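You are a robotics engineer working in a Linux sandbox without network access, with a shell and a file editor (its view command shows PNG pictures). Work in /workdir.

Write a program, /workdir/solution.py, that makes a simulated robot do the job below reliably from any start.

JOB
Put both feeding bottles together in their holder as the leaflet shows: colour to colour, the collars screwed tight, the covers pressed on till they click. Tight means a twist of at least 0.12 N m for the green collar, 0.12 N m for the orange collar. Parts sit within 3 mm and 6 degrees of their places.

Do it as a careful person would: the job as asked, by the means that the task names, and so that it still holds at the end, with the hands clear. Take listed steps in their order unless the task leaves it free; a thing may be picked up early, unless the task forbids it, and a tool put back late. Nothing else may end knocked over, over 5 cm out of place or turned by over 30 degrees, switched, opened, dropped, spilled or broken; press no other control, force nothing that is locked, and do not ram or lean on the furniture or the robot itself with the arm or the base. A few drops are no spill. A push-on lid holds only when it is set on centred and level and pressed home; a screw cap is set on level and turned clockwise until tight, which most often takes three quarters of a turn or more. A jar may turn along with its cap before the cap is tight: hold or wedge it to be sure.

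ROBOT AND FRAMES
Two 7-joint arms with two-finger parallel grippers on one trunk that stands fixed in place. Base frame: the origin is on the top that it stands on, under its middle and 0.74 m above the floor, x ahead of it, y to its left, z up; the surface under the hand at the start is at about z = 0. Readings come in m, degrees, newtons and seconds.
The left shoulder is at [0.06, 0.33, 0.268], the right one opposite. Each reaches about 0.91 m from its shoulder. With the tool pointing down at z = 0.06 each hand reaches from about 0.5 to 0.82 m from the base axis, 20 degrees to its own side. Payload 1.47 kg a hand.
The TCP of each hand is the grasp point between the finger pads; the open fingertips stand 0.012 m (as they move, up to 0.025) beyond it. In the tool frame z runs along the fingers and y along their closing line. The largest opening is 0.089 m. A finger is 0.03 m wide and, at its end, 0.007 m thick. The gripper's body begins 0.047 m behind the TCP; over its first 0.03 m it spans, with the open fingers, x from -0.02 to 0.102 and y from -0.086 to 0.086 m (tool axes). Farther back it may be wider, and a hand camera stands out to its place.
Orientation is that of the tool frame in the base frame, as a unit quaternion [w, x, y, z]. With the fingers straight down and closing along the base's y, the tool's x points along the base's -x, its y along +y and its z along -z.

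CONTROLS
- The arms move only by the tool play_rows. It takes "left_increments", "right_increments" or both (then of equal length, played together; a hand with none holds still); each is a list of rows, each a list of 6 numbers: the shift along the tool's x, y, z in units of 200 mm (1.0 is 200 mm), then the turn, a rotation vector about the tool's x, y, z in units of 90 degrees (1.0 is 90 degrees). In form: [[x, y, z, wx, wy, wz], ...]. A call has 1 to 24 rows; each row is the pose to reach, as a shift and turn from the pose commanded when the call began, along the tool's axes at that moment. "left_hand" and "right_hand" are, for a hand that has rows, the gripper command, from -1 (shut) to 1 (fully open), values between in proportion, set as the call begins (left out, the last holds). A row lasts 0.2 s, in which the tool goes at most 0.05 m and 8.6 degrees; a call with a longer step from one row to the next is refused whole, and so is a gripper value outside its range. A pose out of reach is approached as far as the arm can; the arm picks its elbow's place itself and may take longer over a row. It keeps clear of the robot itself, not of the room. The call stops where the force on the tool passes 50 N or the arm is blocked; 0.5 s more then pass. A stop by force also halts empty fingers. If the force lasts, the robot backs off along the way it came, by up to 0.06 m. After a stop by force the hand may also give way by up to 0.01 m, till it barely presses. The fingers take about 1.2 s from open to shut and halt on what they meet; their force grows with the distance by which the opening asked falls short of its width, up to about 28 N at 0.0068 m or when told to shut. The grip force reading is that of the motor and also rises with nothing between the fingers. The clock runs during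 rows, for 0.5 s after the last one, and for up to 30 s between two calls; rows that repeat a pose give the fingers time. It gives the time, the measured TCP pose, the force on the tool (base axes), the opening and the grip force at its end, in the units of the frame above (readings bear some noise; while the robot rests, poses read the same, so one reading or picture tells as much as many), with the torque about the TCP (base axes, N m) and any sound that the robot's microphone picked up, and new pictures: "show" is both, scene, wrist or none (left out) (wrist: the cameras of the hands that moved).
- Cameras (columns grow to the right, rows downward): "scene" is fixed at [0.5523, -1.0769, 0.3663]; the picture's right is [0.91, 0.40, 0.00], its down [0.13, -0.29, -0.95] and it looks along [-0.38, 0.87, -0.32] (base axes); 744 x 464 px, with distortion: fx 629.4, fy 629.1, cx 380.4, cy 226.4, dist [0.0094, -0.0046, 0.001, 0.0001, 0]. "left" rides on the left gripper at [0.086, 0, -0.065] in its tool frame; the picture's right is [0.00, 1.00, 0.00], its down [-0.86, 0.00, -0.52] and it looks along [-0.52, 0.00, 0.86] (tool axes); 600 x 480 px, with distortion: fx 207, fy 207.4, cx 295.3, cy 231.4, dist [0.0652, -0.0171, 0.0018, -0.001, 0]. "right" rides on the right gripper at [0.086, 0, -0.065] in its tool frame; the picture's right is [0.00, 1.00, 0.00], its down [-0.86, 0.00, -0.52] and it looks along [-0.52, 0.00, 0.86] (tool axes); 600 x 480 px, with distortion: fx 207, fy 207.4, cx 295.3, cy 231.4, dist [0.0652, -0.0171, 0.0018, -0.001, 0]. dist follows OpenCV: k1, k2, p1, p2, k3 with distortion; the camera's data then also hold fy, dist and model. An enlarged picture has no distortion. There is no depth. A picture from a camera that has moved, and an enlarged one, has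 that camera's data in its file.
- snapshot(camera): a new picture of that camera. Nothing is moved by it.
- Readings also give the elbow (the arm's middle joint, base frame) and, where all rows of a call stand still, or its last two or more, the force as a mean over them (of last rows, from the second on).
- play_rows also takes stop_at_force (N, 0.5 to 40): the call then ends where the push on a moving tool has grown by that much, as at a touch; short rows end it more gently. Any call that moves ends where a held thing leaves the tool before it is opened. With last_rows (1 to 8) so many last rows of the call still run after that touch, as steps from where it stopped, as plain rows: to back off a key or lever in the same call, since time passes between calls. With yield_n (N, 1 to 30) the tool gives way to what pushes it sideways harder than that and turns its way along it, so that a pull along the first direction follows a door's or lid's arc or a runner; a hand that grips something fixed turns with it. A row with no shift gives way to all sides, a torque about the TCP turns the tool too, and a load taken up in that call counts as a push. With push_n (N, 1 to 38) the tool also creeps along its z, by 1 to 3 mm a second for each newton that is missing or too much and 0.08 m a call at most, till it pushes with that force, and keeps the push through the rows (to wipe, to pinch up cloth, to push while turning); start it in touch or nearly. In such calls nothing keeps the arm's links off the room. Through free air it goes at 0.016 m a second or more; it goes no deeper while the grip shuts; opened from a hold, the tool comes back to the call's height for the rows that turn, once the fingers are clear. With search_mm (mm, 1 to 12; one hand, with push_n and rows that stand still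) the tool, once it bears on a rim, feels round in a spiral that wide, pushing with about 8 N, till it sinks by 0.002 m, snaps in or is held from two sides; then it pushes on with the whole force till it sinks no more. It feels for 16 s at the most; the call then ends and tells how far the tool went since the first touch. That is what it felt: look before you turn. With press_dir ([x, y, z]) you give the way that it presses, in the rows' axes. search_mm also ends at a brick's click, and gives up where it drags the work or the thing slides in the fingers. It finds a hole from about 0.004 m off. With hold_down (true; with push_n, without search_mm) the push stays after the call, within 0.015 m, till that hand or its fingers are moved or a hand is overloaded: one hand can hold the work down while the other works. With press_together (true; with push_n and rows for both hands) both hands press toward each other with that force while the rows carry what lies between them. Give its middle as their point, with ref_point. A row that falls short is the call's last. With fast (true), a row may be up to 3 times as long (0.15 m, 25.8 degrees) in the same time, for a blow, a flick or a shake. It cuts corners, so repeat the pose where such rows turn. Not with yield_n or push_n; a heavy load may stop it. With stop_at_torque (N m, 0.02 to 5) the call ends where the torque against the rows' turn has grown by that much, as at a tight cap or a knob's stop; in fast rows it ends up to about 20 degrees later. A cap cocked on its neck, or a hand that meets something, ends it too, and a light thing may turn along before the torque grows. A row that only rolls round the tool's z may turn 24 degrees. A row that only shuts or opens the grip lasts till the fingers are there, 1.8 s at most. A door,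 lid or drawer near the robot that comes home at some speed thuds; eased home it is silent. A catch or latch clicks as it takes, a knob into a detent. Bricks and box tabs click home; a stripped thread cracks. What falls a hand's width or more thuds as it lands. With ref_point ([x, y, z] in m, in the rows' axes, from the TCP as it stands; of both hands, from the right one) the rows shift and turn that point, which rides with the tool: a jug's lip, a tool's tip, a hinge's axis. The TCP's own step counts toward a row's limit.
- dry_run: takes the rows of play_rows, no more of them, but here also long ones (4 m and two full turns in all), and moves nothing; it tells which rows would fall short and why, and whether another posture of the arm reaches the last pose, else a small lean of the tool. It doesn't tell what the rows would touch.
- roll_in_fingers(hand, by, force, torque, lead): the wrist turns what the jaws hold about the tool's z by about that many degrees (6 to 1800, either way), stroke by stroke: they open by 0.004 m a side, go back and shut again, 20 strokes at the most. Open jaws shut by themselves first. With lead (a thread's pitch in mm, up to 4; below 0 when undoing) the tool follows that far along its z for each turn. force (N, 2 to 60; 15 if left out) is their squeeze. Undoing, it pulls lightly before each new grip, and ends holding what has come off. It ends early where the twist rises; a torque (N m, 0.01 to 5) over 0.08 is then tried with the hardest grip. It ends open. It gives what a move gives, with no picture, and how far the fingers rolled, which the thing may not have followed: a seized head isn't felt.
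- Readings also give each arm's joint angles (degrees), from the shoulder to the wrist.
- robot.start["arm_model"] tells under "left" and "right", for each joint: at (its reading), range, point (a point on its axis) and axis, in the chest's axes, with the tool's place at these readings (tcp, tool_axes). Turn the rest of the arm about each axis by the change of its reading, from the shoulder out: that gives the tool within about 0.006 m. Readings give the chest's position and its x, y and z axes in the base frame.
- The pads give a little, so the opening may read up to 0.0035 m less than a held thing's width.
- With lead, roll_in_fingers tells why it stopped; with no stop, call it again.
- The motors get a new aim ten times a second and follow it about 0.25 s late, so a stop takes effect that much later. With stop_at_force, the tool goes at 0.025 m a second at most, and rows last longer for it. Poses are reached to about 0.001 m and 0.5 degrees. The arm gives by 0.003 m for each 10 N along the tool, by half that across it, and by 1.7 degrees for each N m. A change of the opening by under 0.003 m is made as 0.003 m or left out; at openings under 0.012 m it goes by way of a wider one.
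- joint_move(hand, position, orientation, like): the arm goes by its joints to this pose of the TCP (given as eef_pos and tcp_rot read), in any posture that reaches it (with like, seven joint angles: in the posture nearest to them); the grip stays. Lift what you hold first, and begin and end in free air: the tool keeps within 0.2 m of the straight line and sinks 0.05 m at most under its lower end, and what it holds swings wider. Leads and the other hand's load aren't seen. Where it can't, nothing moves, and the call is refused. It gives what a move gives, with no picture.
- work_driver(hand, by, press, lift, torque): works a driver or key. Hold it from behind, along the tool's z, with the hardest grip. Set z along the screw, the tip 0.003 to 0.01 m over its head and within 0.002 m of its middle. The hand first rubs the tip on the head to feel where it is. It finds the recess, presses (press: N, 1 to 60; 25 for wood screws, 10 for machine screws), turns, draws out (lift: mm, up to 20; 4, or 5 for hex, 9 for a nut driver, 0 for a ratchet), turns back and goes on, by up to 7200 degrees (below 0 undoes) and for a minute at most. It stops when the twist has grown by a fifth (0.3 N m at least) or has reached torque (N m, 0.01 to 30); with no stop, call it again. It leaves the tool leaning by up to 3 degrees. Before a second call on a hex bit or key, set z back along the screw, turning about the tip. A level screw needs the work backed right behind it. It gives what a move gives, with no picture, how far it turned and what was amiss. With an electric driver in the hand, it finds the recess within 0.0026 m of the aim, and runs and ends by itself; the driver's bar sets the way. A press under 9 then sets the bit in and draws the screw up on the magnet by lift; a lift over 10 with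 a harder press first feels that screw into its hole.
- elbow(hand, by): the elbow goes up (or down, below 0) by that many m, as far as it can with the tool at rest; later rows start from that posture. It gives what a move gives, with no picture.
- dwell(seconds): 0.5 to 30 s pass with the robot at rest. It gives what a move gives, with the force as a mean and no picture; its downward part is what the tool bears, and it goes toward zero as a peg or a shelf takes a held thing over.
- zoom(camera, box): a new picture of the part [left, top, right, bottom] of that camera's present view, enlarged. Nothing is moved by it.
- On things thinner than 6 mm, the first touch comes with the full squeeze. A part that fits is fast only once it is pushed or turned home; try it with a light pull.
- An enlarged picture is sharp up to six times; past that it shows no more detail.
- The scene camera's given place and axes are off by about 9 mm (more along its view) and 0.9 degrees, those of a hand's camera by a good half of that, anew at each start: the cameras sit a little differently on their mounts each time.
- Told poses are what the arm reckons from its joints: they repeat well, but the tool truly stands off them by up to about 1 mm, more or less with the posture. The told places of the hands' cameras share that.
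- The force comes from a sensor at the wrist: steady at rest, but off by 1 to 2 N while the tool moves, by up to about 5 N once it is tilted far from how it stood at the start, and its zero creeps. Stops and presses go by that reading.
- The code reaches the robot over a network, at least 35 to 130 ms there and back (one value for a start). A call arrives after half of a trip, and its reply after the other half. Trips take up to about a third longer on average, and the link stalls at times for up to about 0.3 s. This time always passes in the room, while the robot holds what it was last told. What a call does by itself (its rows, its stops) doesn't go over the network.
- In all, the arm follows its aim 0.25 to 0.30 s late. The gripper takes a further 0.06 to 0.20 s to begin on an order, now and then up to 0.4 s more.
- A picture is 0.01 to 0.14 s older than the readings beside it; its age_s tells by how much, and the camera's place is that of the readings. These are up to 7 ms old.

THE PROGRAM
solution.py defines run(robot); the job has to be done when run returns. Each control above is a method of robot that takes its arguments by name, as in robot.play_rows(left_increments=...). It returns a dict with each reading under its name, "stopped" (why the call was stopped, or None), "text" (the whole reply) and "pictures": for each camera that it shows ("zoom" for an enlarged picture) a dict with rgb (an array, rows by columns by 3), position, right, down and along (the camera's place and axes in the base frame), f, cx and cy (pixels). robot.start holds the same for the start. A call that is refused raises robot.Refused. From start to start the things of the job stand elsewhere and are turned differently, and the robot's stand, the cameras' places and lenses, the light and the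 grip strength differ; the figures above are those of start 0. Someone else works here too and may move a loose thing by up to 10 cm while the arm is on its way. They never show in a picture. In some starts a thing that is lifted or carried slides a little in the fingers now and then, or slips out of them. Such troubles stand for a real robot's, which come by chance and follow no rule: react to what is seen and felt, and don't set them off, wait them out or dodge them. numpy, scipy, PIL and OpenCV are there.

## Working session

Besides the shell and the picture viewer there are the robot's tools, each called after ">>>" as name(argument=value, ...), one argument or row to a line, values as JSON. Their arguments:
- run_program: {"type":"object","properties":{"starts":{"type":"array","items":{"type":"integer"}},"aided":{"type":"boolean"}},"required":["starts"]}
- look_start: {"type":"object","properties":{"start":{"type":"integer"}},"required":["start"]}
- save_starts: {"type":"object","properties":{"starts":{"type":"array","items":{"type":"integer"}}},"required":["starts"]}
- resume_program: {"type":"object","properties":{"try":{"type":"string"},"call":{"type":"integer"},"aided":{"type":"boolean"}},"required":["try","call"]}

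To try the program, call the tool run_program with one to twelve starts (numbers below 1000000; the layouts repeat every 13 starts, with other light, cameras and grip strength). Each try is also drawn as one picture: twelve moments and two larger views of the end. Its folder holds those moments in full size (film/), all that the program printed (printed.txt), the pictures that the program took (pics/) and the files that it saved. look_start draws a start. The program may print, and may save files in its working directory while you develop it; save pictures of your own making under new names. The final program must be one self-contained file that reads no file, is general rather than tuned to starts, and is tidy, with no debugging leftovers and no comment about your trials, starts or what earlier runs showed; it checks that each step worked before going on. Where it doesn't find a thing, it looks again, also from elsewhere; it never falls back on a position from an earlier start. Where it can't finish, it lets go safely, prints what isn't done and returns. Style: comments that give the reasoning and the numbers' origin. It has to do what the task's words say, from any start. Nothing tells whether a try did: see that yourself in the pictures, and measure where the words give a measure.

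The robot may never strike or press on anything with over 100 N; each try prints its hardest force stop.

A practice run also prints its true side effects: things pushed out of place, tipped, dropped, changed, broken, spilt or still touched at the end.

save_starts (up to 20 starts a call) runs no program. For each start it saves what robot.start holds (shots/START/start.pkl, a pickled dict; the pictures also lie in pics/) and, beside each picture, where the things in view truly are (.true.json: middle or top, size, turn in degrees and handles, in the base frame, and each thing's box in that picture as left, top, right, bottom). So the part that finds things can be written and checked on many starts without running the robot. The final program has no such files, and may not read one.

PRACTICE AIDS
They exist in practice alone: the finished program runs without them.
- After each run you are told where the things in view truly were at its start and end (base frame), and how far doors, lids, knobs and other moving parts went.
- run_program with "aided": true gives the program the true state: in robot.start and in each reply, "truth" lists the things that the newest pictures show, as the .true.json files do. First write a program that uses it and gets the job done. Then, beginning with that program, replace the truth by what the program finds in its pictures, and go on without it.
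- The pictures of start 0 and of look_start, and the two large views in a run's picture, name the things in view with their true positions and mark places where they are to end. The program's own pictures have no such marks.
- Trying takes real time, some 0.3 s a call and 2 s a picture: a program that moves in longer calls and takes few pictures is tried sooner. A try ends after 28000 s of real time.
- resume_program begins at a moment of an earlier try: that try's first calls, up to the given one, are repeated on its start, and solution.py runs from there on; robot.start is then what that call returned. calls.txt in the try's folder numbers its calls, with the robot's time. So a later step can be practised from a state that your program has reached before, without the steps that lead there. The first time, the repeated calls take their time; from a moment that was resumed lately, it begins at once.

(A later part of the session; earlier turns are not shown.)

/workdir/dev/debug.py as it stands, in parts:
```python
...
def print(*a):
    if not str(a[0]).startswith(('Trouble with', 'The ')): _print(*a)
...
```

```bash
cd /workdir && sed -n 1441,1720p solution.py
```

```text
        # Between flat pads a part can only shift in their plane and swing about the line they close on.
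        pivot, line = pose_of((kind.tips + 0.008) * UP), np.arange(-0.014, 0.0141, 0.001)
        shifts = np.array([(x, 0, z) for x in line for z in line]) @ pose[:3, :3].T
        tries = []
        for swing in range(-24, 25, 4):
            swung = pose @ pivot @ tipped(swing) @ np.linalg.inv(pivot)
            found = edge_score([view], self.outline, swung, shifts, 0.7 * MM) - 3 * np.linalg.norm(shifts, axis=1)
            tries.append((found.max() - abs(swing) / 300, pose_of(shifts[found.argmax()]) @ swung))
        free = fit_edges([view], self.outline, max(tries, key=lambda item: item[0])[1], [0.003, 0.001, 0.003, 1, 4, 0])
        free_score = edge_score([view], self.outline, free)[0]
        if max(free_score, scores[best]) < SEEN * 0.7:
            self.exact = False
            raise Trouble(f"the {self.held} is not in the fingers as it was")
        if scores[best] > 0.8 * free_score:
            self.hold = raised(self.hold, slides[best] * (abs(slides[best]) > 0.0006))
        else:
            self.hold = np.linalg.inv(free) @ view.tool
            # One picture fixes a long part's pose well enough, but not a short one's.
            self.exact = kind in (BOTTLES, VENTS)

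    def put(self, part):
        """Sets the held part in its place and lets go."""
        kind = part.kind
        yaw = self.seat_yaw(part, self.hold, False)
        yaw = self.seat_yaw(part, self.hold, True) if yaw is None else yaw
        if yaw is None:
            self.exact = False
            return
        seat, wait = self.seat_of(part)
        self.travel(raised(hand_at(seat, yaw, self.hold), wait))
        self.check_stack(part.colour)
        self.check_hold()
        if not self.exact:
            return
        seat = self.seat_of(part)[0]
        goal = hand_at(seat, yaw, self.seat_hold(part, self.hold))
        try:
            self.insert(kind, goal)
        except Dropped:
            # So near its seat, a part that leaves the fingers has most likely just arrived early.
            if self.arm.pose()[2, 3] > goal[2, 3] + 0.02:
                raise
        self.let_go(0.016, part.solid.height - kind.tips + 0.02)
        part.pose, part.placed, part.doubted, part.turned, part.clicked = pose_of(seat), True, True, 0, False
        self.check_stack(part.colour)
        part.left_at = None

    def insert(self, kind, goal):
        """Lowers the held part until it is caught so that it can be let go."""
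        # The slow stretch begins a little over where the part first comes close to what is below.
        guarded = {BOTTLES: 0.036, VENTS: 0.02, TEATS: 0.012, COLLARS: 0.02, COVERS: 0.015}[kind]
        short = self.lower(raised(goal, -0.0005), guarded, 5)
        if short > 0.0035 and kind in (BOTTLES, COLLARS, COVERS):
            # These fit with half a millimetre to spare, so the hand may have to feel its way in.
            self.arm.push_down(8 if kind is BOTTLES else 5, search_mm=4)
            short = self.arm.pose()[2, 3] - goal[2, 3]
        # The short parts cannot fall off from here, and a teat drawn back would pull the vent tube along.
        if short > 0.012 and kind in (BOTTLES, VENTS):
            self.arm.lift(self.seat_of(self.held)[1] - short)
            self.exact = kind is VENTS
            raise Trouble(f"the {self.held} caught {short / MM:.0f} mm above its seat")

    def let_go(self, wider, rise):
        part = self.held
        part.left_at = apply(self.arm.pose() @ np.linalg.inv(self.hold), part.kind.anchors[-1] * UP)
        full_width = self.width / part.kind.squash
        if part.kind.squash < 1:
            # A squashed part springs back slowly; until it has, the fingers stay close so that it cannot tip.
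            self.arm.grip(full_width + 0.002)
            self.arm.call("dwell", seconds=1.5)
        self.arm.grip(min(full_width + wider, OPEN))
        self.held, part.astray = None, True
        self.arm.lift(max(rise, 0.04))

    # ------------------------------------------------------------ parts that have fallen over

    def resting(self, part, hold, tilt):
        """The hold's pose over a spot of table on which the part, so tilted, just touches; None if the hand cannot."""
        lowest = apply(tipped(tilt), part.solid.skin)[:, 2].min()
        pose = raised(tipped(tilt) @ hold, -lowest)
        lift = max(0.003 - apply(pose, hand_points(2 * part.solid.radius + 0.02))[:, 2].min(), 0)
        # Beyond 60 degrees of lean the wrist comes down among the things on the table.
        return raised(pose, lift) if lift < 0.008 and -pose[2, 2] > 0.49 else None

    def standing_up(self, part, hold):
        """The pose for setting the part on its foot, as nearly upright as the hold allows, or None."""
        tilts = sorted(range(-part.kind.topples, part.kind.topples + 1, 2), key=abs) if part.kind is not VENTS else ()
        return next((pose for pose in (self.resting(part, hold, tilt) for tilt in tilts) if pose is not None), None)

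    def lying_down(self, part, hold):
        poses = [self.resting(part, hold, sign * part.kind.lying) for sign in (-1, 1)]
        return next((pose for pose in poses if pose is not None), None)

    def grasps_of_fallen(self, part, pose, waist, roll=0):
        """Ways to take a part that lies so across that waist; `roll` tips the hand to one side."""
        kind, tilt, side = part.kind, tilt_of(pose), bearing(pose[:3, 2])
        height, radius = waist
        width = kind.width if tilt < 30 else 2 * radius
        shell, is_flange = part.solid.shell, kind is VENTS and radius > 0.01
        if tilt > 172:
            frames = [(yaw, 180, 0) for yaw in range(0, 360, 20)]
        else:
            # The pads close across the axis. Taken askew, a part turns between them as they close, but a disc does not.
            frames = [(side + back + skew, sign * tilt, abs(skew)) for back, sign in ((0, 1), (180, -1))
                      for skew in (0, 15, -15, 30, -30, 45, -45)[:3 if is_flange else None]]
        for yaw, signed, skew in frames:
            frame = pose_of(apply(pose, height * UP), turn(yaw * UP)) @ tipped(signed)
            frame = frame @ pose_of(-height * UP, turn(roll * UP))
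            for lean in range(-48, 43, 6):
                hold = kind.hold(lean - signed) if tilt < 30 else side_hold(height, radius, lean - signed)
                # The fingers reach only as far round the part as the table lets them.
                tips = apply(frame @ hold, hand_points(width + 0.014 * bool(roll))[:12])
                back = max(0.003 - tips[:, 2].min(), 0)
                hold = hold @ pose_of(back / (frame @ hold)[2, 2] * UP)
                opening = max(span_of(apply(pose, shell), frame @ hold, width, (0, 0.015, 0.03, 0.045)), width) + 0.013
                if back > 0.006 or opening > OPEN or tilt >= 30 and span_of(shell, hold, width) > width + 0.003:
                    continue
                if kind is VENTS:
                    # A vent tube cannot stand: held by its flange from above, it goes straight into its bottle.
                    rights = is_flange and not skew and 0 <= lean - signed <= 52
                else:
                    rights = self.standing_up(part, hold) is not None
                if rights or self.lying_down(part, hold) is not None:
                    # A hold that stands the part up with little tilt left is worth a stronger lean.
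                    steep = max(abs(wrap(lean - signed)) - 36, 0) / 12 if rights else 10
                    yield Grasp(abs(lean) / 30 + skew / 10 + steep, frame @ hold, hold, width, opening, rights)

    def cost_of_grasp(self, part, grasp, place=np.eye(4)):
        tool = place @ grasp.tool
        cost = self.cost_of(tool, 0.1, grasp.opening, apply(tool, fingertip(grasp.width) * UP), [part], 0.002)
        return np.inf if cost is None else cost + grasp.cost

    def choose_grasp(self, part):
        """A grasp within reach that rights the fallen part, or else one by which it can be laid somewhere better."""
        ways = [(waist, roll) for roll in (0, 18, -18) for waist in part.kind.waists]
        # After two misses the next way comes first.
        first = part.misses // 2 % len(ways)
        for waist, roll in ways[first:] + ways[:first]:
            grasps = self.grasps_of_fallen(part, part.pose, waist, roll)
            options = [(self.cost_of_grasp(part, grasp), grasp) for grasp in grasps]
            grasps = [grasp for cost, grasp in sorted(options, key=lambda option: option[0]) if cost < np.inf]
            righting, plain = ([grasp for grasp in grasps if grasp.rights == wanted] for wanted in (True, False))
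            for grasp in righting[:25] + plain[:30]:
                if self.can_reach(grasp.tool, 0.1):
                    return grasp
        return None

    def pick_fallen(self, part, grasp):
        pose = part.pose
        part.misses += 1
        self.travel(raised(grasp.tool, 0.1), grasp.opening)
        if self.lower(grasp.tool, 2 * part.solid.radius + 0.005, 6) > 0.005:
            raise Trouble(f"the fingers met something at the fallen {part}")
        self.hold = grasp.hold @ np.linalg.inv(grasp.tool) @ self.arm.pose()
        self.close_on(part, grasp.width)
        self.exact, part.misses = False, 0
        if tilt_of(pose) < 30:
            # One that stands aslant leans in or on something, and is drawn off it along its own axis.
            self.arm.play([pose_of(0.03 * pose[:3, 2]) @ self.arm.pose()], length=0.01)
        if grasp.rights and part.kind is VENTS:
            self.find_vent_in_hand()

    def find_vent_in_hand(self):
        """Sees how the vent tube hangs; its flange may have cocked between the pads."""
        view, flange = self.look_in_hand(), VENTS.waists[0, 0] * UP
        poses = [view.tool @ np.linalg.inv(self.hold) @ pose_of(flange, turn([cock, 0, 0])) @ pose_of(-flange)
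                 for cock in range(-32, 33, 2)]
        pose = max(poses, key=lambda pose: edge_score([view], VENT, pose, blur=1.5 * MM)[0])
        pose = fit_edges([view], VENT, pose, [0.003, 0.003, 0.003, 3, 3, 0])
        self.hold, self.outline = np.linalg.inv(pose) @ view.tool, Outline(view, VENT, pose)
        self.exact = edge_score([view], VENT, pose)[0] > SEEN and abs(self.hold[2, 1]) < 0.3

    def shut_hands_at(self, part, point):
        """The handiest poses in which the shut fingertips get down to that point of the part."""
        tips, hands = hand_points(0)[:12], []
        for yaw, lean, roll in product(range(0, 360, 15), range(-24, 49, 12), range(-48, 49, 16)):
            turned = turn(yaw * UP) @ turn([roll, lean, 0]) @ DOWN
            points = tips @ turned.T
            tool = pose_of(point - points[points[:, 2] < points[:, 2].min() + MM].mean(0), turned)
            cost = self.cost_of(tool, 0.1, 0, point, [part], 0.0015) if elbow_room(tool) > 0 else None
            hands += [] if cost is None else [(cost + np.hypot(lean, roll) / 60, tool)]
        return [tool for _, tool in sorted(hands, key=lambda item: item[0])[:40]]

    def choose_shove(self, part, middle):
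        """The shut hand's poses behind the part and at the end of a shove, and the part's shift; or None."""
        shell, inside = apply(part.pose, part.solid.shell), self.survey.table_top()
        # A part that lies on the table cannot climb the 8 mm plates; one that lies on them can slide off.
        shell = shell[shell[:, 2] > min(middle[2] - part.solid.radius, 0.008) + 0.004]

        def room_at(shift):
            """How far the part would be from the tall things and the arm's foot, which keep the hand off."""
            return min(self.room.clearance(at_height(middle + shift, 0.06), [part]), apart(middle + shift, BASE) - 0.09)

        def lets_pass(shift):
            return self.room.clearance(shell + shift, [part]) > -0.003 and inside[cell_of(middle + 1.5 * shift)]

        def is_free(tool, but):
            points = self.swept([raised(tool, z) for z in (0, 0.02, 0.05)], 0)
            return min(self.room.clearance(points, but), points[..., 2].min()) > 0.0015

        hands, shoves = self.shut_hands_at(part, middle), []
        for step in (0.008 * heading(angle) for angle in range(0, 360, 15)):
            shifts = list(takewhile(lets_pass, (count * step for count in range(1, 12))))
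            for tool in hands if shifts and max(map(room_at, shifts)) > room_at(0) else ():
                # A face that overhangs wedges the part down, so the foremost corner should be as low as its middle.
                fingers = apply(tool, hand_points(0)[:24])
                overhang = fingers[(fingers @ (unit(step) - 0.3 * UP)).argmax(), 2] - middle[2]
                # The stroke begins just behind the part, or over the thin end of one that tapers.
                starts = ((above, pose_of((above - overhang) * UP - back * step) @ tool)
                          for above in np.arange(0, overhang + 0.007, 0.006) for back in range(2, 7))
                above, start = next((item for item in starts if is_free(item[1], [])), (0, None))
                for shift in shifts if start is not None else ():
                    end = pose_of(shift + step / 2) @ start
                    if not is_free(end, [part]):
                        break
                    shoves.append(((room_at(shift) - room_at(0)) * (1 if above < 0.007 else 0.3), start, end, shift))
        for gain, start, end, shift in sorted(shoves, key=lambda shove: -shove[0])[:40]:
            if gain > 0.001 and self.can_reach(start, 0.1) and self.can_reach(end, 0.1):
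                return start, end, shift
        return None

    def shove_out(self, part):
        """Where the fingers cannot get round a part, their shut tips shove it to where they can."""
        middle = apply(part.pose, np.median(part.kind.anchors) * UP)
        # A bottle that stands would only be knocked over.
        shove = self.choose_shove(part, middle) if part.kind is not BOTTLES or tilt_of(part.pose) > 30 else None
        if shove is None:
            raise Trouble(f"no way to take the {part}")
        start, end, shift = shove
        self.travel(raised(start, 0.1), 0)
        if self.lower(start, 2 * part.solid.radius, 4) > 0.005:
            raise Trouble(f"the fingers met something behind the {part}")
        part.left_at = apply(part.pose, part.kind.anchors[-1] * UP) + shift
        part.pose, part.astray = None, True
        self.arm.play([end], length=0.005, stop_at_force=5)
        self.arm.lift(0.1)

    def free_spots(self):
        """Bare spots well inside the table's edges where the arm moves freely, the roomy and near ones first."""
        bare = self.survey.likeness([("table", 0, 0, 44, 1)], 0)
        inside = cv2.distanceTransform(self.survey.table_top().astype(np.uint8), cv2.DIST_L2, 5) * CELL
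        spots = []
        for spot in (BASE + r * heading(a) for r in np.arange(0.22, 0.56, 0.04) for a in range(-36, 76, 8)):
            room = self.room.clearance(np.array([spot + 0.1 * UP, spot]))
            if bare[cell_of(spot)] > 0.85 and room > 0.045 and inside[cell_of(spot)] > 0.06:
                merit = 3 * min(room, 0.11) + 3 * min(inside[cell_of(spot)], 0.13) - apart(spot, self.arm.pose()[:3, 3])
                spots.append((merit, spot))
        return [spot for _, spot in sorted(spots, key=lambda item: -item[0])]

    def set_down(self, part):
        """Stands the held part on a free spot; where the hold does not allow that, lays it there ready for it."""
        pose = self.standing_up(part, self.hold)
        stands = pose is not None
        pose = pose if stands else self.lying_down(part, self.hold)
        if pose is None:
            raise Trouble(f"the {part} cannot be set down as it is held")
        pose = pose_of(-at_height(apply(pose @ np.linalg.inv(self.hold), part.solid.height / 2 * UP), 0)) @ pose
        resting, opening = pose @ np.linalg.inv(self.hold), 2 * part.solid.radius + 0.02
        # A part that is laid down has to be taken up once more, and the spot must suit that grasp as well.
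        grasps = [] if stands else self.grasps_of_fallen(part, resting, part.kind.waists[0])
        again = sorted(grasps, key=lambda grasp: grasp.cost)[:1]
        options = []
        for rank, spot in enumerate(self.free_spots()[:16]):
            for yaw in bearing(spot - BASE) + np.arange(-150, 151, 30):
                place = hand_at(spot, yaw, np.eye(4))
                cost = self.cost_of(place @ pose, 0.1, opening, spot, [], 0.01)
                if cost is not None and self.room.clearance(apply(place @ resting, part.solid.skin)) > 0.02:
                    cost += sum(self.cost_of_grasp(part, grasp, place) for grasp in again)
                    options.append((cost + rank / 10, place))
        for _, place in sorted(options, key=lambda option: option[0])[:30]:
            if all(self.can_reach(place @ tool, 0.1) for tool in [pose] + [grasp.tool for grasp in again]):
                break
        else:
            raise Trouble(f"no free spot for the {part}")
        # The part may hang lower in the fingers than is known, so all of the way down is felt.
        self.travel(raised(place @ pose, 0.06))
        self.lower(raised(place @ pose, -0.002), 0.06, 4)
        self.let_go(0.024, 0.1)
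        if not stands:
            self.snags.append(place @ pose)     # should it have to be laid down again, then not in the same way
```

```bash
cd /workdir && sed -n 1721,1963p solution.py
```

```text
# ---------------------------------------------------------------- screwing and pressing

TIGHT = 0.16            # N m: the 0.12 asked for, and a margin for the sensor
MOST_TWIST = 0.3        # a stroke ends here, to spare the thread


class Fitter(Handler):
    """Fastens the parts that have been set on."""

    def choose_sweep(self, collar, opening):
        """A hold on the collar, and the yaws between which the hand can turn it in one stroke."""
        position, but = at_height(collar.position, COLLAR_TIGHT), self.room.stack(collar.colour)
        side, options = bearing(position - BASE), []
        for lean in LEANS[:5]:
            poses = {twist: hand_at(position, side + twist, COLLARS.hold(lean)) for twist in range(-120, 121, 10)}
            free = [twist for twist, pose in poses.items()
                    if self.room.clearance(self.swept([pose, raised(pose, 0.05)], opening), but) > 0.008]
            for first, span in ((first, span) for first in free for span in (160, 120, 90, 60, 40)):
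                twists = range(first, first - span - 1, -10)
                if all(twist in free for twist in twists):
                    cramped = any(is_cramped(poses[twist]) for twist in twists)
                    merit = span - abs(2 * first - span) / 4 - 3 * lean - 150 * cramped
                    options.append((merit, lean, side + first, span, [poses[twist] for twist in twists[::2]]))
        for _, lean, first, span, poses in sorted(options, key=lambda option: -option[0])[:60]:
            way = self.route(raised(poses[0], 0.06))
            if way is not None and self.arm.reaches(way + poses):
                return COLLARS.hold(lean), first, first - span
        raise Trouble(f"no room to turn the {collar}")

    def twist(self, axis):
        """The wrist's torque about the upright line through that point; clockwise turning makes it positive."""
        state = self.arm.state
        return state["right_wrist_torque"][2] + np.cross(self.arm.pose()[:3, 3] - axis, state["right_ft_force"])[2]

    def stroke(self, axis, angle, push, opening):
        """Grips the collar, turns it clockwise while pressing it down, and lets go. Returns angle and twist."""
        self.arm.grip(0)
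        if not self.arm.holds() or abs(self.arm.opening - COLLARS.width) > 0.004:
            self.arm.grip(opening)
            raise Trouble("the fingers missed the collar")
        start = self.arm.pose()
        about, count = pose_of(at_height(axis, 0)), min(int(np.ceil(angle / (8 if angle > 45 else 4))), 22)
        poses = [about @ pose_of(np.zeros(3), turn(-angle * i / count * UP)) @ np.linalg.inv(about) @ start
                 for i in range(1, count + 1)]
        # Still rows come first, so that the push has built up when the turn begins.
        reply = self.arm.push_down(push, [start] * min(24 - count, 6) + poses, stop_at_torque=MOST_TWIST)
        turned, loaded = -wrap(bearing(self.arm.pose()[:3, 0]) - bearing(start[:3, 0])), self.twist(axis)
        self.arm.grip(opening)
        # After a stop the arm slackens at once, so the reading no longer shows the twist.
        return turned, MOST_TWIST if "torque grew" in (reply["stopped"] or "") else loaded - self.twist(axis)

    def screw(self, collar):
        """Only friction in the socket holds the bottle: 0.012 to 0.016 N m for each newton that presses it down."""
        opening = 2 * COLLAR.radius + 0.014
        hold, first, last = self.choose_sweep(collar, opening)
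        self.travel(raised(hand_at(collar.position, first, hold), 0.06), opening)
        self.check_stack(collar.colour)
        if self.lower(hand_at(collar.position, first, hold), 0.03, 6) > 0.002:
            raise Trouble(f"the fingers met something at the {collar}")
        # 7 N holds the bottle against the free thread's 0.03 N m. Over its last 25 degrees the thread drags
        # and the bottle may turn along, so only a firmer stroke counts as proof.
        twist = 0
        for push in [7] * 24 + [14, 17, 20, 14, 20]:
            left = THREAD_TURNS + 10 - collar.turned
            if push == 7 and (left < 5 or twist > TIGHT):
                continue
            turned, twist = self.stroke(collar.position, min(first - last, left if push == 7 else 40), push, opening)
            collar.turned += turned
            foot = max(COLLARS.seat - THREAD_PITCH * collar.turned / 360, COLLAR_TIGHT)
            collar.pose = pose_of(at_height(collar.position, foot))
            if push > 7 and twist > TIGHT:
                break
            # The arm gave by 0.3 mm a newton, and its aim is still that much too deep.
            now, place = bearing(self.arm.pose()[:3, 0]), collar.position + 0.0003 * push * UP
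            yaws = np.linspace(now, now + wrap(first - now), int(abs(wrap(first - now)) / 15) + 2)[1:]
            stopped = self.arm.play([hand_at(place, yaw, hold) for yaw in yaws], 0.07, 16, fast=True)["stopped"]
            if stopped:
                raise Trouble(stopped)
        self.arm.lift(0.065)
        if twist <= TIGHT:
            raise Trouble(f"the {collar} does not get tight")
        collar.pose = pose_of(at_height(collar.position, COLLAR_TIGHT))
        self.check_stack(collar.colour)
        collar.fastened = True
        print(f"The {collar} is tight, at {twist:.2f} N m.")

    def press(self, cover):
        """Presses on the cover's flat top with the shut fingertips: a grip on its sides would slide."""
        but = self.room.stack(cover.colour)
        for cramped, lean in ((cramped, lean) for cramped in (False, True) for lean in LEANS):
            # A leaning hand touches with the fingertips' low corner.
            corner = pose_of([-0.013 * bool(lean), 0, -fingertip(0)])
            hold = pose_of(COVER.height * UP, turn([0, lean, 0]) @ DOWN) @ corner
            yaw = self.choose_yaw(cover.position, hold, 0.04, 0, but, 0.004, cramped)
            if yaw is not None:
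                break
        else:
            raise Trouble(f"no way to press the {cover}")
        self.travel(raised(hand_at(cover.position, yaw, hold), 0.04), 0)
        self.check_stack(cover.colour)
        clicks = self.arm.clicks
        if self.lower(raised(hand_at(cover.position, yaw, hold), -0.008), 0.015, 4) < 0.001:
            raise Trouble(f"the fingers did not meet the {cover}")
        self.arm.push_down(30)
        self.arm.lift(0.055)
        cover.clicked |= self.arm.clicks > clicks
        if not cover.clicked:
            raise Trouble(f"the {cover} did not click")
        cover.pose = pose_of(at_height(cover.position, COVER_HOME))
        self.check_stack(cover.colour)
        cover.fastened = True
        print(f"The {cover} has clicked on.")


# ---------------------------------------------------------------- the job

# A picture with nothing usable in it can make a fit break down; that counts as a step gone wrong too.
FAILURES = (Trouble, ValueError, cv2.error)


class Job(Fitter):
    """Decides what to do next, and what to do when that fails."""

    def prepare(self):
        """Finds the things and calibrates the camera, looking again from elsewhere if need be."""
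        self.park_left_arm()
        for attempt in range(4):
            try:
                self.look_round(12 * attempt)
                collars = [self.room.parts[COLLARS, colour] for colour in COLOURS]
                collars = [collar for collar in collars if collar.pose is not None]
                if not collars or self.room.parts[SOCKETS, "green"].pose is None:
                    raise Trouble("the holder or the collars are not to be seen")
                # The hand can circle the collar that is farthest from the arm's foot best.
                return self.calibrate_camera(max(collars, key=lambda collar: apart(collar.position, BASE)))
            except FAILURES as trouble:
                last = trouble
        raise last

    def advance(self, part):
        """Does the next thing that brings the part nearer to being done."""
        self.raise_elbow()
        if self.held:
            return self.put(part) if self.held is part and self.exact else self.set_down(self.held)
        if part.placed:
            return self.screw(part) if part.kind is COLLARS else self.press(part)
        if part.left_at is not None:
            point, part.left_at = part.left_at, None
            if not self.inspect(part, point):
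                raise Trouble(f"the {part} is not where it was let go")
        if part.pose is None:
            self.search_for(part)
        if self.is_seated(part):
            part.pose, part.placed, part.doubted = pose_of(self.seat_of(part)[0]), True, True
        elif tilt_of(part.pose) == 0 and (plan := self.plan_pick(part)):
            self.pick_standing(part, plan)
        elif tilt_of(part.pose) > 0 and (grasp := self.choose_grasp(part)):
            self.pick_fallen(part, grasp)
        else:
            self.shove_out(part)

    def is_seated(self, part):
        """Whether a part has come to rest on its seat by itself."""
        half = part.solid.height / 2 * UP
        off = apply(part.pose, half) - self.seat_of(part)[0] - half
        # A collar on the neck has caught the thread and would lift the bottle; the grip that turns it squares it.
        slant, sunk = (12, 0.007) if part.kind is COLLARS else (5, 0.0035)
        return np.hypot(off[0], off[1]) < 0.004 and -sunk < off[2] < 0.0035 and tilt_of(part.pose) < slant

    def recover(self, part, count):
        """Gets the hand clear after a step went wrong, and looks at how things stand now."""
        self.arm.call("dwell", seconds=1.5)     # time for the fingers to close in if they are empty
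        if self.held and self.arm.holds():
            self.exact &= abs(self.arm.opening - self.width) < 0.005
            if not self.exact and count < 3:
                return
        else:
            if self.arm.holds():
                self.arm.grip(min(self.arm.opening + 0.014, OPEN))
            if self.held:
                self.held.astray, self.held = True, None
            if not part.placed and (part.astray or count > 1):
                part.pose, part.astray = None, True
        if part.left_at is None:
            self.look_round(10 * (count % 3))
            if self.held and not self.holder_seen:
                # The part in the hand covers much of each picture.
                self.set_down(self.held)
                self.look_round()

    def due(self, colours):
        """The first part in the leaflet's order that is not done, or None."""
        parts = (self.room.parts[kind, colour] for kind in STEPS for colour in colours)
        return next((part for part in parts if not part.done), None)

    def work(self):
        """Goes through the leaflet's steps. A bottle that cannot be finished does not hold up the other."""
        colours, steps, troubles, trouble = list(COLOURS), Counter(), Counter(), None
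        while part := self.due(colours):
            steps[part] += 1
            try:
                if trouble:
                    self.recover(part, troubles[part])
                else:
                    self.advance(part)
                trouble = None
            except FAILURES as new:
                trouble = str(new)
                print(f"Trouble with the {part}: {trouble}.")
                troubles[part] += 1
                self.snags.append(self.arm.pose())
            # A part takes three steps at the most, and some six more each time it falls.
            if steps[part] > 36 and not part.done:
                print(f"Giving up on the {part}.")
                colours.remove(part.colour)

    def withdraw(self):
        """Leaves nothing in the hand, and takes the hand clear."""
        for attempt in range(3):
            try:
                if self.held and attempt < 2:
                    self.set_down(self.held)
                elif self.held:
                    # With no free spot to be had, the part is let go where it first touches down.
                    self.lower(raised(self.arm.pose(), 0.03 - self.arm.pose()[2, 3]), 1, 4)
                    self.let_go(0.024, 0.1)
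                return self.go_home()
            except FAILURES:
                self.held = self.held if self.arm.holds() else None


def run(robot):
    job = Job(robot)
    try:
        job.prepare()
        job.work()
    except FAILURES as trouble:
        print(f"Cannot begin: {trouble}.")
    job.withdraw()
    undone = [str(part) for part in job.room.parts.values() if not part.done]
    print("Not done: " + ", ".join(undone) + "." if undone else "Both bottles are put together.")
```

```bash
cd /workdir && cp solution.py out/final_v2.py && md5sum solution.py && python3 -m pyflakes solution.py 2>&1 | head
```

```text
999eef6b57b32dfaf4bebfdf847afc4b  solution.py
python3.13: No module named pyflakes
```

>>> run_program(
  starts=[105,106,107,108,109,110,111,112,113],
)

```text
start 105: the program ran to its end; ended at 419 s after 320 calls; force stops 0; side effects: none; picture: runs/047_start105/film.png
truly, at the start (base frame, m): bottle holder middle [0.248, -0.311, 0.017], turned -31.0 degrees; green feeding bottle middle [0.279, -0.12, 0.056], turned -61.0 degrees; vent tube middle [0.372, -0.203, 0.059], turned -57.0 degrees; teat middle [0.111, -0.173, 0.021], turned -55.0 degrees; orange feeding bottle middle [0.437, -0.434, 0.056], turned -44.0 degrees; vent tube middle [0.411, -0.261, 0.059], turned -57.0 degrees; teat middle [0.247, -0.487, 0.021], turned -78.0 degrees; green collar middle [0.017, -0.119, 0.011], turned 68.0 degrees; green teat cover middle [0.173, -0.112, 0.023], turned 51.0 degrees; orange collar middle [0.355, -0.527, 0.011], turned 43.0 degrees; orange teat cover middle [0.533, -0.492, 0.023], turned 82.0 degrees; feeding bottle leaflet middle [0.458, -0.049, 0.133], turned -47.0 degrees; drying stand middle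 [0.391, -0.232, 0.022], turned -57.0 degrees
truly, at the end (base frame, m): bottle holder middle [0.249, -0.311, 0.017], turned -32.0 degrees; green feeding bottle middle [0.203, -0.282, 0.064], turned -97.0 degrees; vent tube middle [0.203, -0.282, 0.083], turned -41.0 degrees; orange feeding bottle middle [0.297, -0.34, 0.064], turned -50.0 degrees; vent tube middle [0.297, -0.34, 0.083], turned -90.0 degrees; green collar middle [0.203, -0.282, 0.121], turned 168.0 degrees; green teat cover middle [0.203, -0.282, 0.149], turned 5.0 degrees; orange collar middle [0.297, -0.34, 0.121], turned -125.0 degrees; orange teat cover middle [0.297, -0.34, 0.149], turned 104.0 degrees; tea set leaflet middle [0.257, 0.54, 0.133], turned 135.0 degrees; drying stand middle [0.391, -0.232, 0.022], turned -57.0 degrees
The green collar is tight, at 0.30 N m.
The orange collar is tight, at 0.30 N m.
The green cover has clicked on.
The orange cover has clicked on.
Both bottles are put together.

start 106: the program ran to its end; ended at 411 s after 313 calls; force stops 0; side effects: none; picture: runs/047_start106/film.png
truly, at the start (base frame, m): bottle holder middle [0.258, -0.348, 0.017], turned -66.0 degrees; green feeding bottle middle [0.164, -0.096, 0.056], turned -63.0 degrees; vent tube middle [0.35, -0.165, 0.059], turned -71.0 degrees; teat middle [0.058, -0.212, 0.021], turned -17.0 degrees; orange feeding bottle middle [0.451, -0.284, 0.056], turned -60.0 degrees; vent tube middle [0.372, -0.231, 0.059], turned -71.0 degrees; teat middle [0.388, -0.451, 0.021], turned -78.0 degrees; green collar middle [-0.048, -0.206, 0.011], turned 54.0 degrees; green teat cover middle [0.209, 0.01, 0.023], turned 16.0 degrees; orange collar middle [0.4, -0.542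, 0.011], turned 17.0 degrees; orange teat cover middle [0.522, -0.476, 0.023], turned 74.0 degrees; feeding bottle leaflet middle [0.461, -0.027, 0.133], turned -46.0 degrees; drying stand middle [0.361, -0.198, 0.022], turned -71.0 degrees
truly, at the end (base frame, m): bottle holder middle [0.26, -0.349, 0.017], turned -67.0 degrees; green feeding bottle middle [0.239, -0.298, 0.064], turned -106.0 degrees; vent tube middle [0.239, -0.298, 0.083], turned -50.0 degrees; orange feeding bottle middle [0.281, -0.4, 0.064], turned -111.0 degrees; vent tube middle [0.281, -0.399, 0.083], turned -132.0 degrees; teat middle [0.281, -0.399, 0.144], turned -103.0 degrees; green collar middle [0.239, -0.298, 0.121], turned 96.0 degrees; green teat cover middle [0.239, -0.298, 0.149], turned -58.0 degrees; orange collar middle [0.281, -0.4, 0.121], turned -177.0 degrees; orange teat cover middle [0.281, -0.4, 0.149], turned 73.0 degrees; tea set leaflet middle [0.257, 0.54, 0.133], turned 135.0 degrees
The green collar is tight, at 0.30 N m.
The orange collar is tight, at 0.30 N m.
The green cover has clicked on.
The orange cover has clicked on.
Both bottles are put together.

start 107: the program ran to its end; ended at 430 s after 346 calls; force stops 0; side effects: none; picture: runs/047_start107/film.png
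truly, at the start (base frame, m): bottle holder middle [0.221, -0.289, 0.017], turned -42.0 degrees; green feeding bottle middle [0.283, -0.13, 0.056], turned -53.0 degrees; vent tube middle [0.338, -0.194, 0.059], turned -56.0 degrees; teat middle [0.141, -0.13, 0.021], turned -14.0 degrees; orange feeding bottle middle [0.463, -0.355, 0.056], turned -83.0 degrees; vent tube middle [0.377, -0.252, 0.059], turned -56.0 degrees; teat middle [0.292, -0.52, 0.021], turned -25.0 degrees; green teat cover middle [0.163, -0.049, 0.023], turned 46.0 degrees; orange collar middle [0.387, -0.59, 0.011], turned 32.0 degrees; orange teat cover middle [0.477, -0.511, 0.023], turned 69.0 degrees; feeding bottle leaflet middle [0.54, -0.14, 0.133], turned -51.0 degrees; drying stand middle [0.358, -0.223, 0.022], turned -56.0 degrees
truly, at the end (base frame, m): bottle holder middle [0.219, -0.288, 0.017], turned -46.0 degrees; green feeding bottle middle [0.181, -0.248, 0.064], turned -149.0 degrees; vent tube middle [0.181, -0.248, 0.083], turned -22.0 degrees; teat middle [0.181, -0.247, 0.144], turned -62.0 degrees; orange feeding bottle middle [0.258, -0.327, 0.064], turned -99.0 degrees; vent tube middle [0.258, -0.327, 0.083], turned -92.0 degrees; teat middle [0.258, -0.326, 0.144], turned -5.0 degrees; green collar middle [0.181, -0.248, 0.121], turned 119.0 degrees; green teat cover middle [0.181, -0.248, 0.149], turned 25.0 degrees; orange collar middle [0.258, -0.327, 0.121], turned -130.0 degrees; orange teat cover middle [0.258, -0.327, 0.149], turned 99.0 degrees; tea set leaflet middle [0.257, 0.54, 0.133], turned 135.0 degrees; drying stand middle [0.357, -0.223, 0.022], turned -56.0 degrees
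The green collar is tight, at 0.30 N m.
The orange collar is tight, at 0.30 N m.
The green cover has clicked on.
The orange cover has clicked on.
Both bottles are put together.

start 108: the program ran to its end; ended at 447 s after 337 calls; force stops 0; side effects: none; picture: runs/047_start108/film.png
truly, at the start (base frame, m): bottle holder middle [0.251, -0.285, 0.017], turned -53.0 degrees; green feeding bottle middle [0.192, -0.081, 0.056], turned -45.0 degrees; vent tube middle [0.322, -0.195, 0.059], turned -45.0 degrees; teat middle [0.159, -0.15, 0.021], turned -18.0 degrees; orange feeding bottle middle [0.404, -0.364, 0.056], turned -47.0 degrees; vent tube middle [0.371, -0.244, 0.059], turned -45.0 degrees; teat middle [0.26, -0.461, 0.021], turned -79.0 degrees; green collar middle [0.012, -0.091, 0.011], turned 44.0 degrees; green teat cover middle [0.113, -0.015, 0.023], turned 34.0 degrees; orange collar middle [0.4, -0.517, 0.011], turned 15.0 degrees; orange teat cover middle [0.445, -0.428, 0.023], turned 61.0 degrees; feeding bottle leaflet middle [0.444, -0.08, 0.133], turned -50.0 degrees; drying stand middle [0.346, -0.219, 0.022], turned -45.0 degrees
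truly, at the end (base frame, m): bottle holder middle [0.251, -0.284, 0.017], turned -53.0 degrees; green feeding bottle middle [0.219, -0.239, 0.064], turned -64.0 degrees; vent tube middle [0.218, -0.24, 0.083], turned -32.0 degrees; orange feeding bottle middle [0.285, -0.327, 0.064], turned -87.0 degrees; vent tube middle [0.285, -0.327, 0.083], turned -101.0 degrees; teat middle [0.285, -0.327, 0.144], turned -84.0 degrees; green collar middle [0.219, -0.239, 0.121], turned 179.0 degrees; green teat cover middle [0.219, -0.239, 0.149], turned -14.0 degrees; orange collar middle [0.285, -0.327, 0.121], turned -178.0 degrees; orange teat cover middle [0.285, -0.327, 0.149], turned 80.0 degrees; tea set leaflet middle [0.257, 0.54, 0.133], turned 135.0 degrees; drying stand middle [0.347, -0.219, 0.022], turned -45.0 degrees
The green collar is tight, at 0.30 N m.
The orange collar is tight, at 0.30 N m.
Trouble with the green cover: the green cover is not where it was.
The green cover has clicked on.
The orange cover has clicked on.
Both bottles are put together.

start 109: the program ran to its end; ended at 423 s after 304 calls; force stops 0; side effects: none; picture: runs/047_start109/film.png
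truly, at the start (base frame, m): bottle holder middle [0.248, -0.306, 0.017], turned -65.0 degrees; green feeding bottle middle [0.251, -0.084, 0.056], turned -33.0 degrees; vent tube middle [0.33, -0.141, 0.059], turned -50.0 degrees; teat middle [0.083, -0.212, 0.021], turned -45.0 degrees; orange feeding bottle middle [0.447, -0.278, 0.056], turned -53.0 degrees; vent tube middle [0.375, -0.195, 0.059], turned -50.0 degrees; teat middle [0.34, -0.504, 0.021], turned -45.0 degrees; green teat cover middle [0.141, -0.051, 0.023], turned 18.0 degrees; orange collar middle [0.447, -0.424, 0.011], turned 44.0 degrees; orange teat cover middle [0.519, -0.502, 0.023], turned 57.0 degrees; feeding bottle leaflet middle [0.429, -0.022, 0.133], turned -45.0 degrees; drying stand middle [0.353, -0.168, 0.022], turned -50.0 degrees
truly, at the end (base frame, m): bottle holder middle [0.249, -0.305, 0.017], turned -65.0 degrees; green feeding bottle middle [0.226, -0.254, 0.064], turned -66.0 degrees; vent tube middle [0.226, -0.255, 0.083], turned -48.0 degrees; orange feeding bottle middle [0.272, -0.355, 0.064], turned -104.0 degrees; vent tube middle [0.272, -0.355, 0.083], turned -120.0 degrees; teat middle [0.272, -0.354, 0.144], turned -56.0 degrees; green collar middle [0.226, -0.254, 0.121], turned 42.0 degrees; green teat cover middle [0.226, -0.254, 0.149], turned -20.0 degrees; orange collar middle [0.272, -0.355, 0.121], turned -165.0 degrees; orange teat cover middle [0.272, -0.355, 0.149], turned 69.0 degrees; tea set leaflet middle [0.257, 0.54, 0.133], turned 135.0 degrees
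The green collar is tight, at 0.30 N m.
The orange collar is tight, at 0.30 N m.
The green cover has clicked on.
The orange cover has clicked on.
Both bottles are put together.

start 110: the program ran to its end; ended at 416 s after 368 calls; force stops 0; side effects: none; picture: runs/047_start110/film.png
truly, at the start (base frame, m): bottle holder middle [0.15, -0.243, 0.017], turned -52.0 degrees; green feeding bottle middle [0.135, -0.046, 0.056], turned -56.0 degrees; vent tube middle [0.189, -0.123, 0.059], turned -50.0 degrees; teat middle [0.006, -0.138, 0.021], turned -61.0 degrees; orange feeding bottle middle [0.359, -0.226, 0.056], turned -78.0 degrees; vent tube middle [0.234, -0.177, 0.059], turned -50.0 degrees; teat middle [0.184, -0.427, 0.021], turned -70.0 degrees; green teat cover middle [0.109, 0.041, 0.023], turned 21.0 degrees; orange collar middle [0.373, -0.471, 0.011], turned 81.0 degrees; orange teat cover middle [0.413, -0.387, 0.023], turned 41.0 degrees; feeding bottle leaflet middle [0.384, 0.027, 0.133], turned -36.0 degrees; drying stand middle [0.211, -0.15, 0.022], turned -50.0 degrees
truly, at the end (base frame, m): bottle holder middle [0.151, -0.243, 0.017], turned -52.0 degrees; green feeding bottle middle [0.116, -0.199, 0.064], turned -61.0 degrees; orange feeding bottle middle [0.185, -0.285, 0.064], turned -102.0 degrees; vent tube middle [0.185, -0.285, 0.083], turned -92.0 degrees; green collar middle [0.116, -0.199, 0.121], turned 75.0 degrees; green teat cover middle [0.116, -0.199, 0.149], turned 82.0 degrees; orange collar middle [0.185, -0.285, 0.121], turned -65.0 degrees; orange teat cover middle [0.185, -0.285, 0.149], turned 67.0 degrees
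The green collar is tight, at 0.30 N m.
The orange collar is tight, at 0.30 N m.
The green cover has clicked on.
The orange cover has clicked on.
Both bottles are put together.

start 111: the program ran to its end; ended at 447 s after 349 calls; force stops 0; side effects: none; picture: runs/047_start111/film.png
truly, at the start (base frame, m): bottle holder middle [0.217, -0.294, 0.017], turned -34.0 degrees; green feeding bottle middle [0.19, -0.08, 0.056], turned -60.0 degrees; vent tube middle [0.324, -0.225, 0.059], turned -32.0 degrees; teat middle [0.11, -0.152, 0.021], turned -20.0 degrees; orange feeding bottle middle [0.399, -0.371, 0.056], turned -65.0 degrees; vent tube middle [0.384, -0.262, 0.059], turned -32.0 degrees; teat middle [0.37, -0.442, 0.021], turned -56.0 degrees; green collar middle [0.034, -0.118, 0.011], turned 45.0 degrees; green teat cover middle [0.127, -0.009, 0.023], turned 21.0 degrees; orange collar middle [0.337, -0.563, 0.011], turned 63.0 degrees; orange teat cover middle [0.489, -0.555, 0.023], turned 18.0 degrees; feeding bottle leaflet middle [0.537, -0.149, 0.133], turned -56.0 degrees; drying stand middle [0.354, -0.244, 0.022], turned -32.0 degrees
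truly, at the end (base frame, m): bottle holder middle [0.219, -0.294, 0.017], turned -34.0 degrees; green feeding bottle middle [0.174, -0.263, 0.064], turned -64.0 degrees; vent tube middle [0.173, -0.263, 0.083], turned -25.0 degrees; orange feeding bottle middle [0.265, -0.325, 0.064], turned -75.0 degrees; vent tube middle [0.265, -0.325, 0.083], turned -57.0 degrees; teat middle [0.265, -0.326, 0.144], turned -59.0 degrees; green collar middle [0.174, -0.263, 0.121], turned 154.0 degrees; green teat cover middle [0.174, -0.263, 0.149], turned -26.0 degrees; orange collar middle [0.265, -0.325, 0.121], turned -93.0 degrees; orange teat cover middle [0.265, -0.325, 0.149], turned 48.0 degrees; tea set leaflet middle [0.257, 0.54, 0.133], turned 135.0 degrees; drying stand middle [0.353, -0.244, 0.022], turned -32.0 degrees
The green collar is tight, at 0.30 N m.
The orange collar is tight, at 0.30 N m.
The green cover has clicked on.
The orange cover has clicked on.
Both bottles are put together.

start 112: the program ran to its end; ended at 440 s after 332 calls; force stops 0; side effects: none; picture: runs/047_start112/film.png
truly, at the start (base frame, m): bottle holder middle [0.271, -0.319, 0.017], turned -42.0 degrees; green feeding bottle middle [0.24, -0.064, 0.056], turned -25.0 degrees; vent tube middle [0.285, -0.153, 0.059], turned -47.0 degrees; teat middle [0.138, -0.167, 0.021], turned -81.0 degrees; orange feeding bottle middle [0.461, -0.387, 0.056], turned -60.0 degrees; vent tube middle [0.332, -0.204, 0.059], turned -47.0 degrees; teat middle [0.216, -0.473, 0.021], turned -28.0 degrees; green collar middle [0.028, -0.152, 0.011], turned 60.0 degrees; green teat cover middle [0.191, 0.021, 0.023], turned 72.0 degrees; orange collar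 middle [0.258, -0.534, 0.011], turned 50.0 degrees; orange teat cover middle [0.42, -0.555, 0.023], turned 38.0 degrees; feeding bottle leaflet middle [0.555, -0.156, 0.133], turned -39.0 degrees; drying stand middle [0.309, -0.178, 0.022], turned -47.0 degrees
truly, at the end (base frame, m): bottle holder middle [0.273, -0.321, 0.017], turned -41.0 degrees; green feeding bottle middle [0.233, -0.284, 0.064], turned -31.0 degrees; vent tube middle [0.233, -0.285, 0.083], turned -45.0 degrees; orange feeding bottle middle [0.315, -0.357, 0.064], turned -75.0 degrees; vent tube middle [0.316, -0.357, 0.083], turned -98.0 degrees; green collar middle [0.233, -0.284, 0.121], turned 138.0 degrees; green teat cover middle [0.233, -0.284, 0.149], turned 21.0 degrees; orange collar middle [0.315, -0.357, 0.121], turned -107.0 degrees; orange teat cover middle [0.315, -0.357, 0.149], turned 71.0 degrees; tea set leaflet middle [0.257, 0.54, 0.133], turned 135.0 degrees
The green collar is tight, at 0.30 N m.
The orange collar is tight, at 0.30 N m.
The green cover has clicked on.
The orange cover has clicked on.
Both bottles are put together.

start 113: the program ran to its end; ended at 418 s after 367 calls; force stops 0; side effects: none; picture: runs/047_start113/film.png
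truly, at the start (base frame, m): bottle holder middle [0.221, -0.303, 0.017], turned -44.0 degrees; green feeding bottle middle [0.131, -0.085, 0.056], turned -52.0 degrees; vent tube middle [0.251, -0.194, 0.059], turned -45.0 degrees; teat middle [0.105, -0.198, 0.021], turned -56.0 degrees; orange feeding bottle middle [0.388, -0.354, 0.056], turned -68.0 degrees; vent tube middle [0.301, -0.244, 0.059], turned -45.0 degrees; teat middle [0.184, -0.399, 0.021], turned -12.0 degrees; green collar middle [-0.088, -0.279, 0.011], turned 44.0 degrees; green teat cover middle [0.019, -0.157, 0.023], turned 47.0 degrees; orange collar middle [0.334, -0.607, 0.011], turned 37.0 degrees; orange teat cover middle [0.312, -0.452, 0.023], turned 76.0 degrees; feeding bottle leaflet middle [0.408, -0.127, 0.133], turned -47.0 degrees; drying stand middle [0.276, -0.219, 0.022], turned -45.0 degrees
truly, at the end (base frame, m): bottle holder middle [0.222, -0.303, 0.017], turned -45.0 degrees; green feeding bottle middle [0.183, -0.263, 0.064], turned 4.0 degrees; vent tube middle [0.184, -0.263, 0.083], turned -24.0 degrees; orange feeding bottle middle [0.262, -0.341, 0.064], turned -80.0 degrees; vent tube middle [0.262, -0.342, 0.083], turned -96.0 degrees; green collar middle [0.183, -0.263, 0.121], turned 115.0 degrees; green teat cover middle [0.183, -0.263, 0.149], turned -27.0 degrees; orange collar middle [0.262, -0.341, 0.121], turned -139.0 degrees; orange teat cover middle [0.262, -0.341, 0.149], turned 101.0 degrees; tea set leaflet middle [0.186, 0.54, 0.133], turned 135.0 degrees; feeding bottle leaflet middle [0.408, -0.127, 0.133], turned -47.0 degrees
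The green collar is tight, at 0.30 N m.
The orange collar is tight, at 0.30 N m.
The green cover has clicked on.
The orange cover has clicked on.
Both bottles are put together.
```

```bash
cd /workdir; ls runs/047_start110 runs/047_start110/film; python3 -c "
from PIL import Image
print(Image.open('runs/047_start110/film.png').size)"
```

```text
runs/047_start110:
calls.txt
film
film.png
pics
printed.txt
solution.py

runs/047_start110/film:
00_0s.png
01_30s.png
02_64s.png
03_82s.png
04_108s.png
05_128s.png
06_161s.png
07_193s.png
08_244s.png
09_290s.png
10_358s.png
11_416s.png
(1280, 1000)
```

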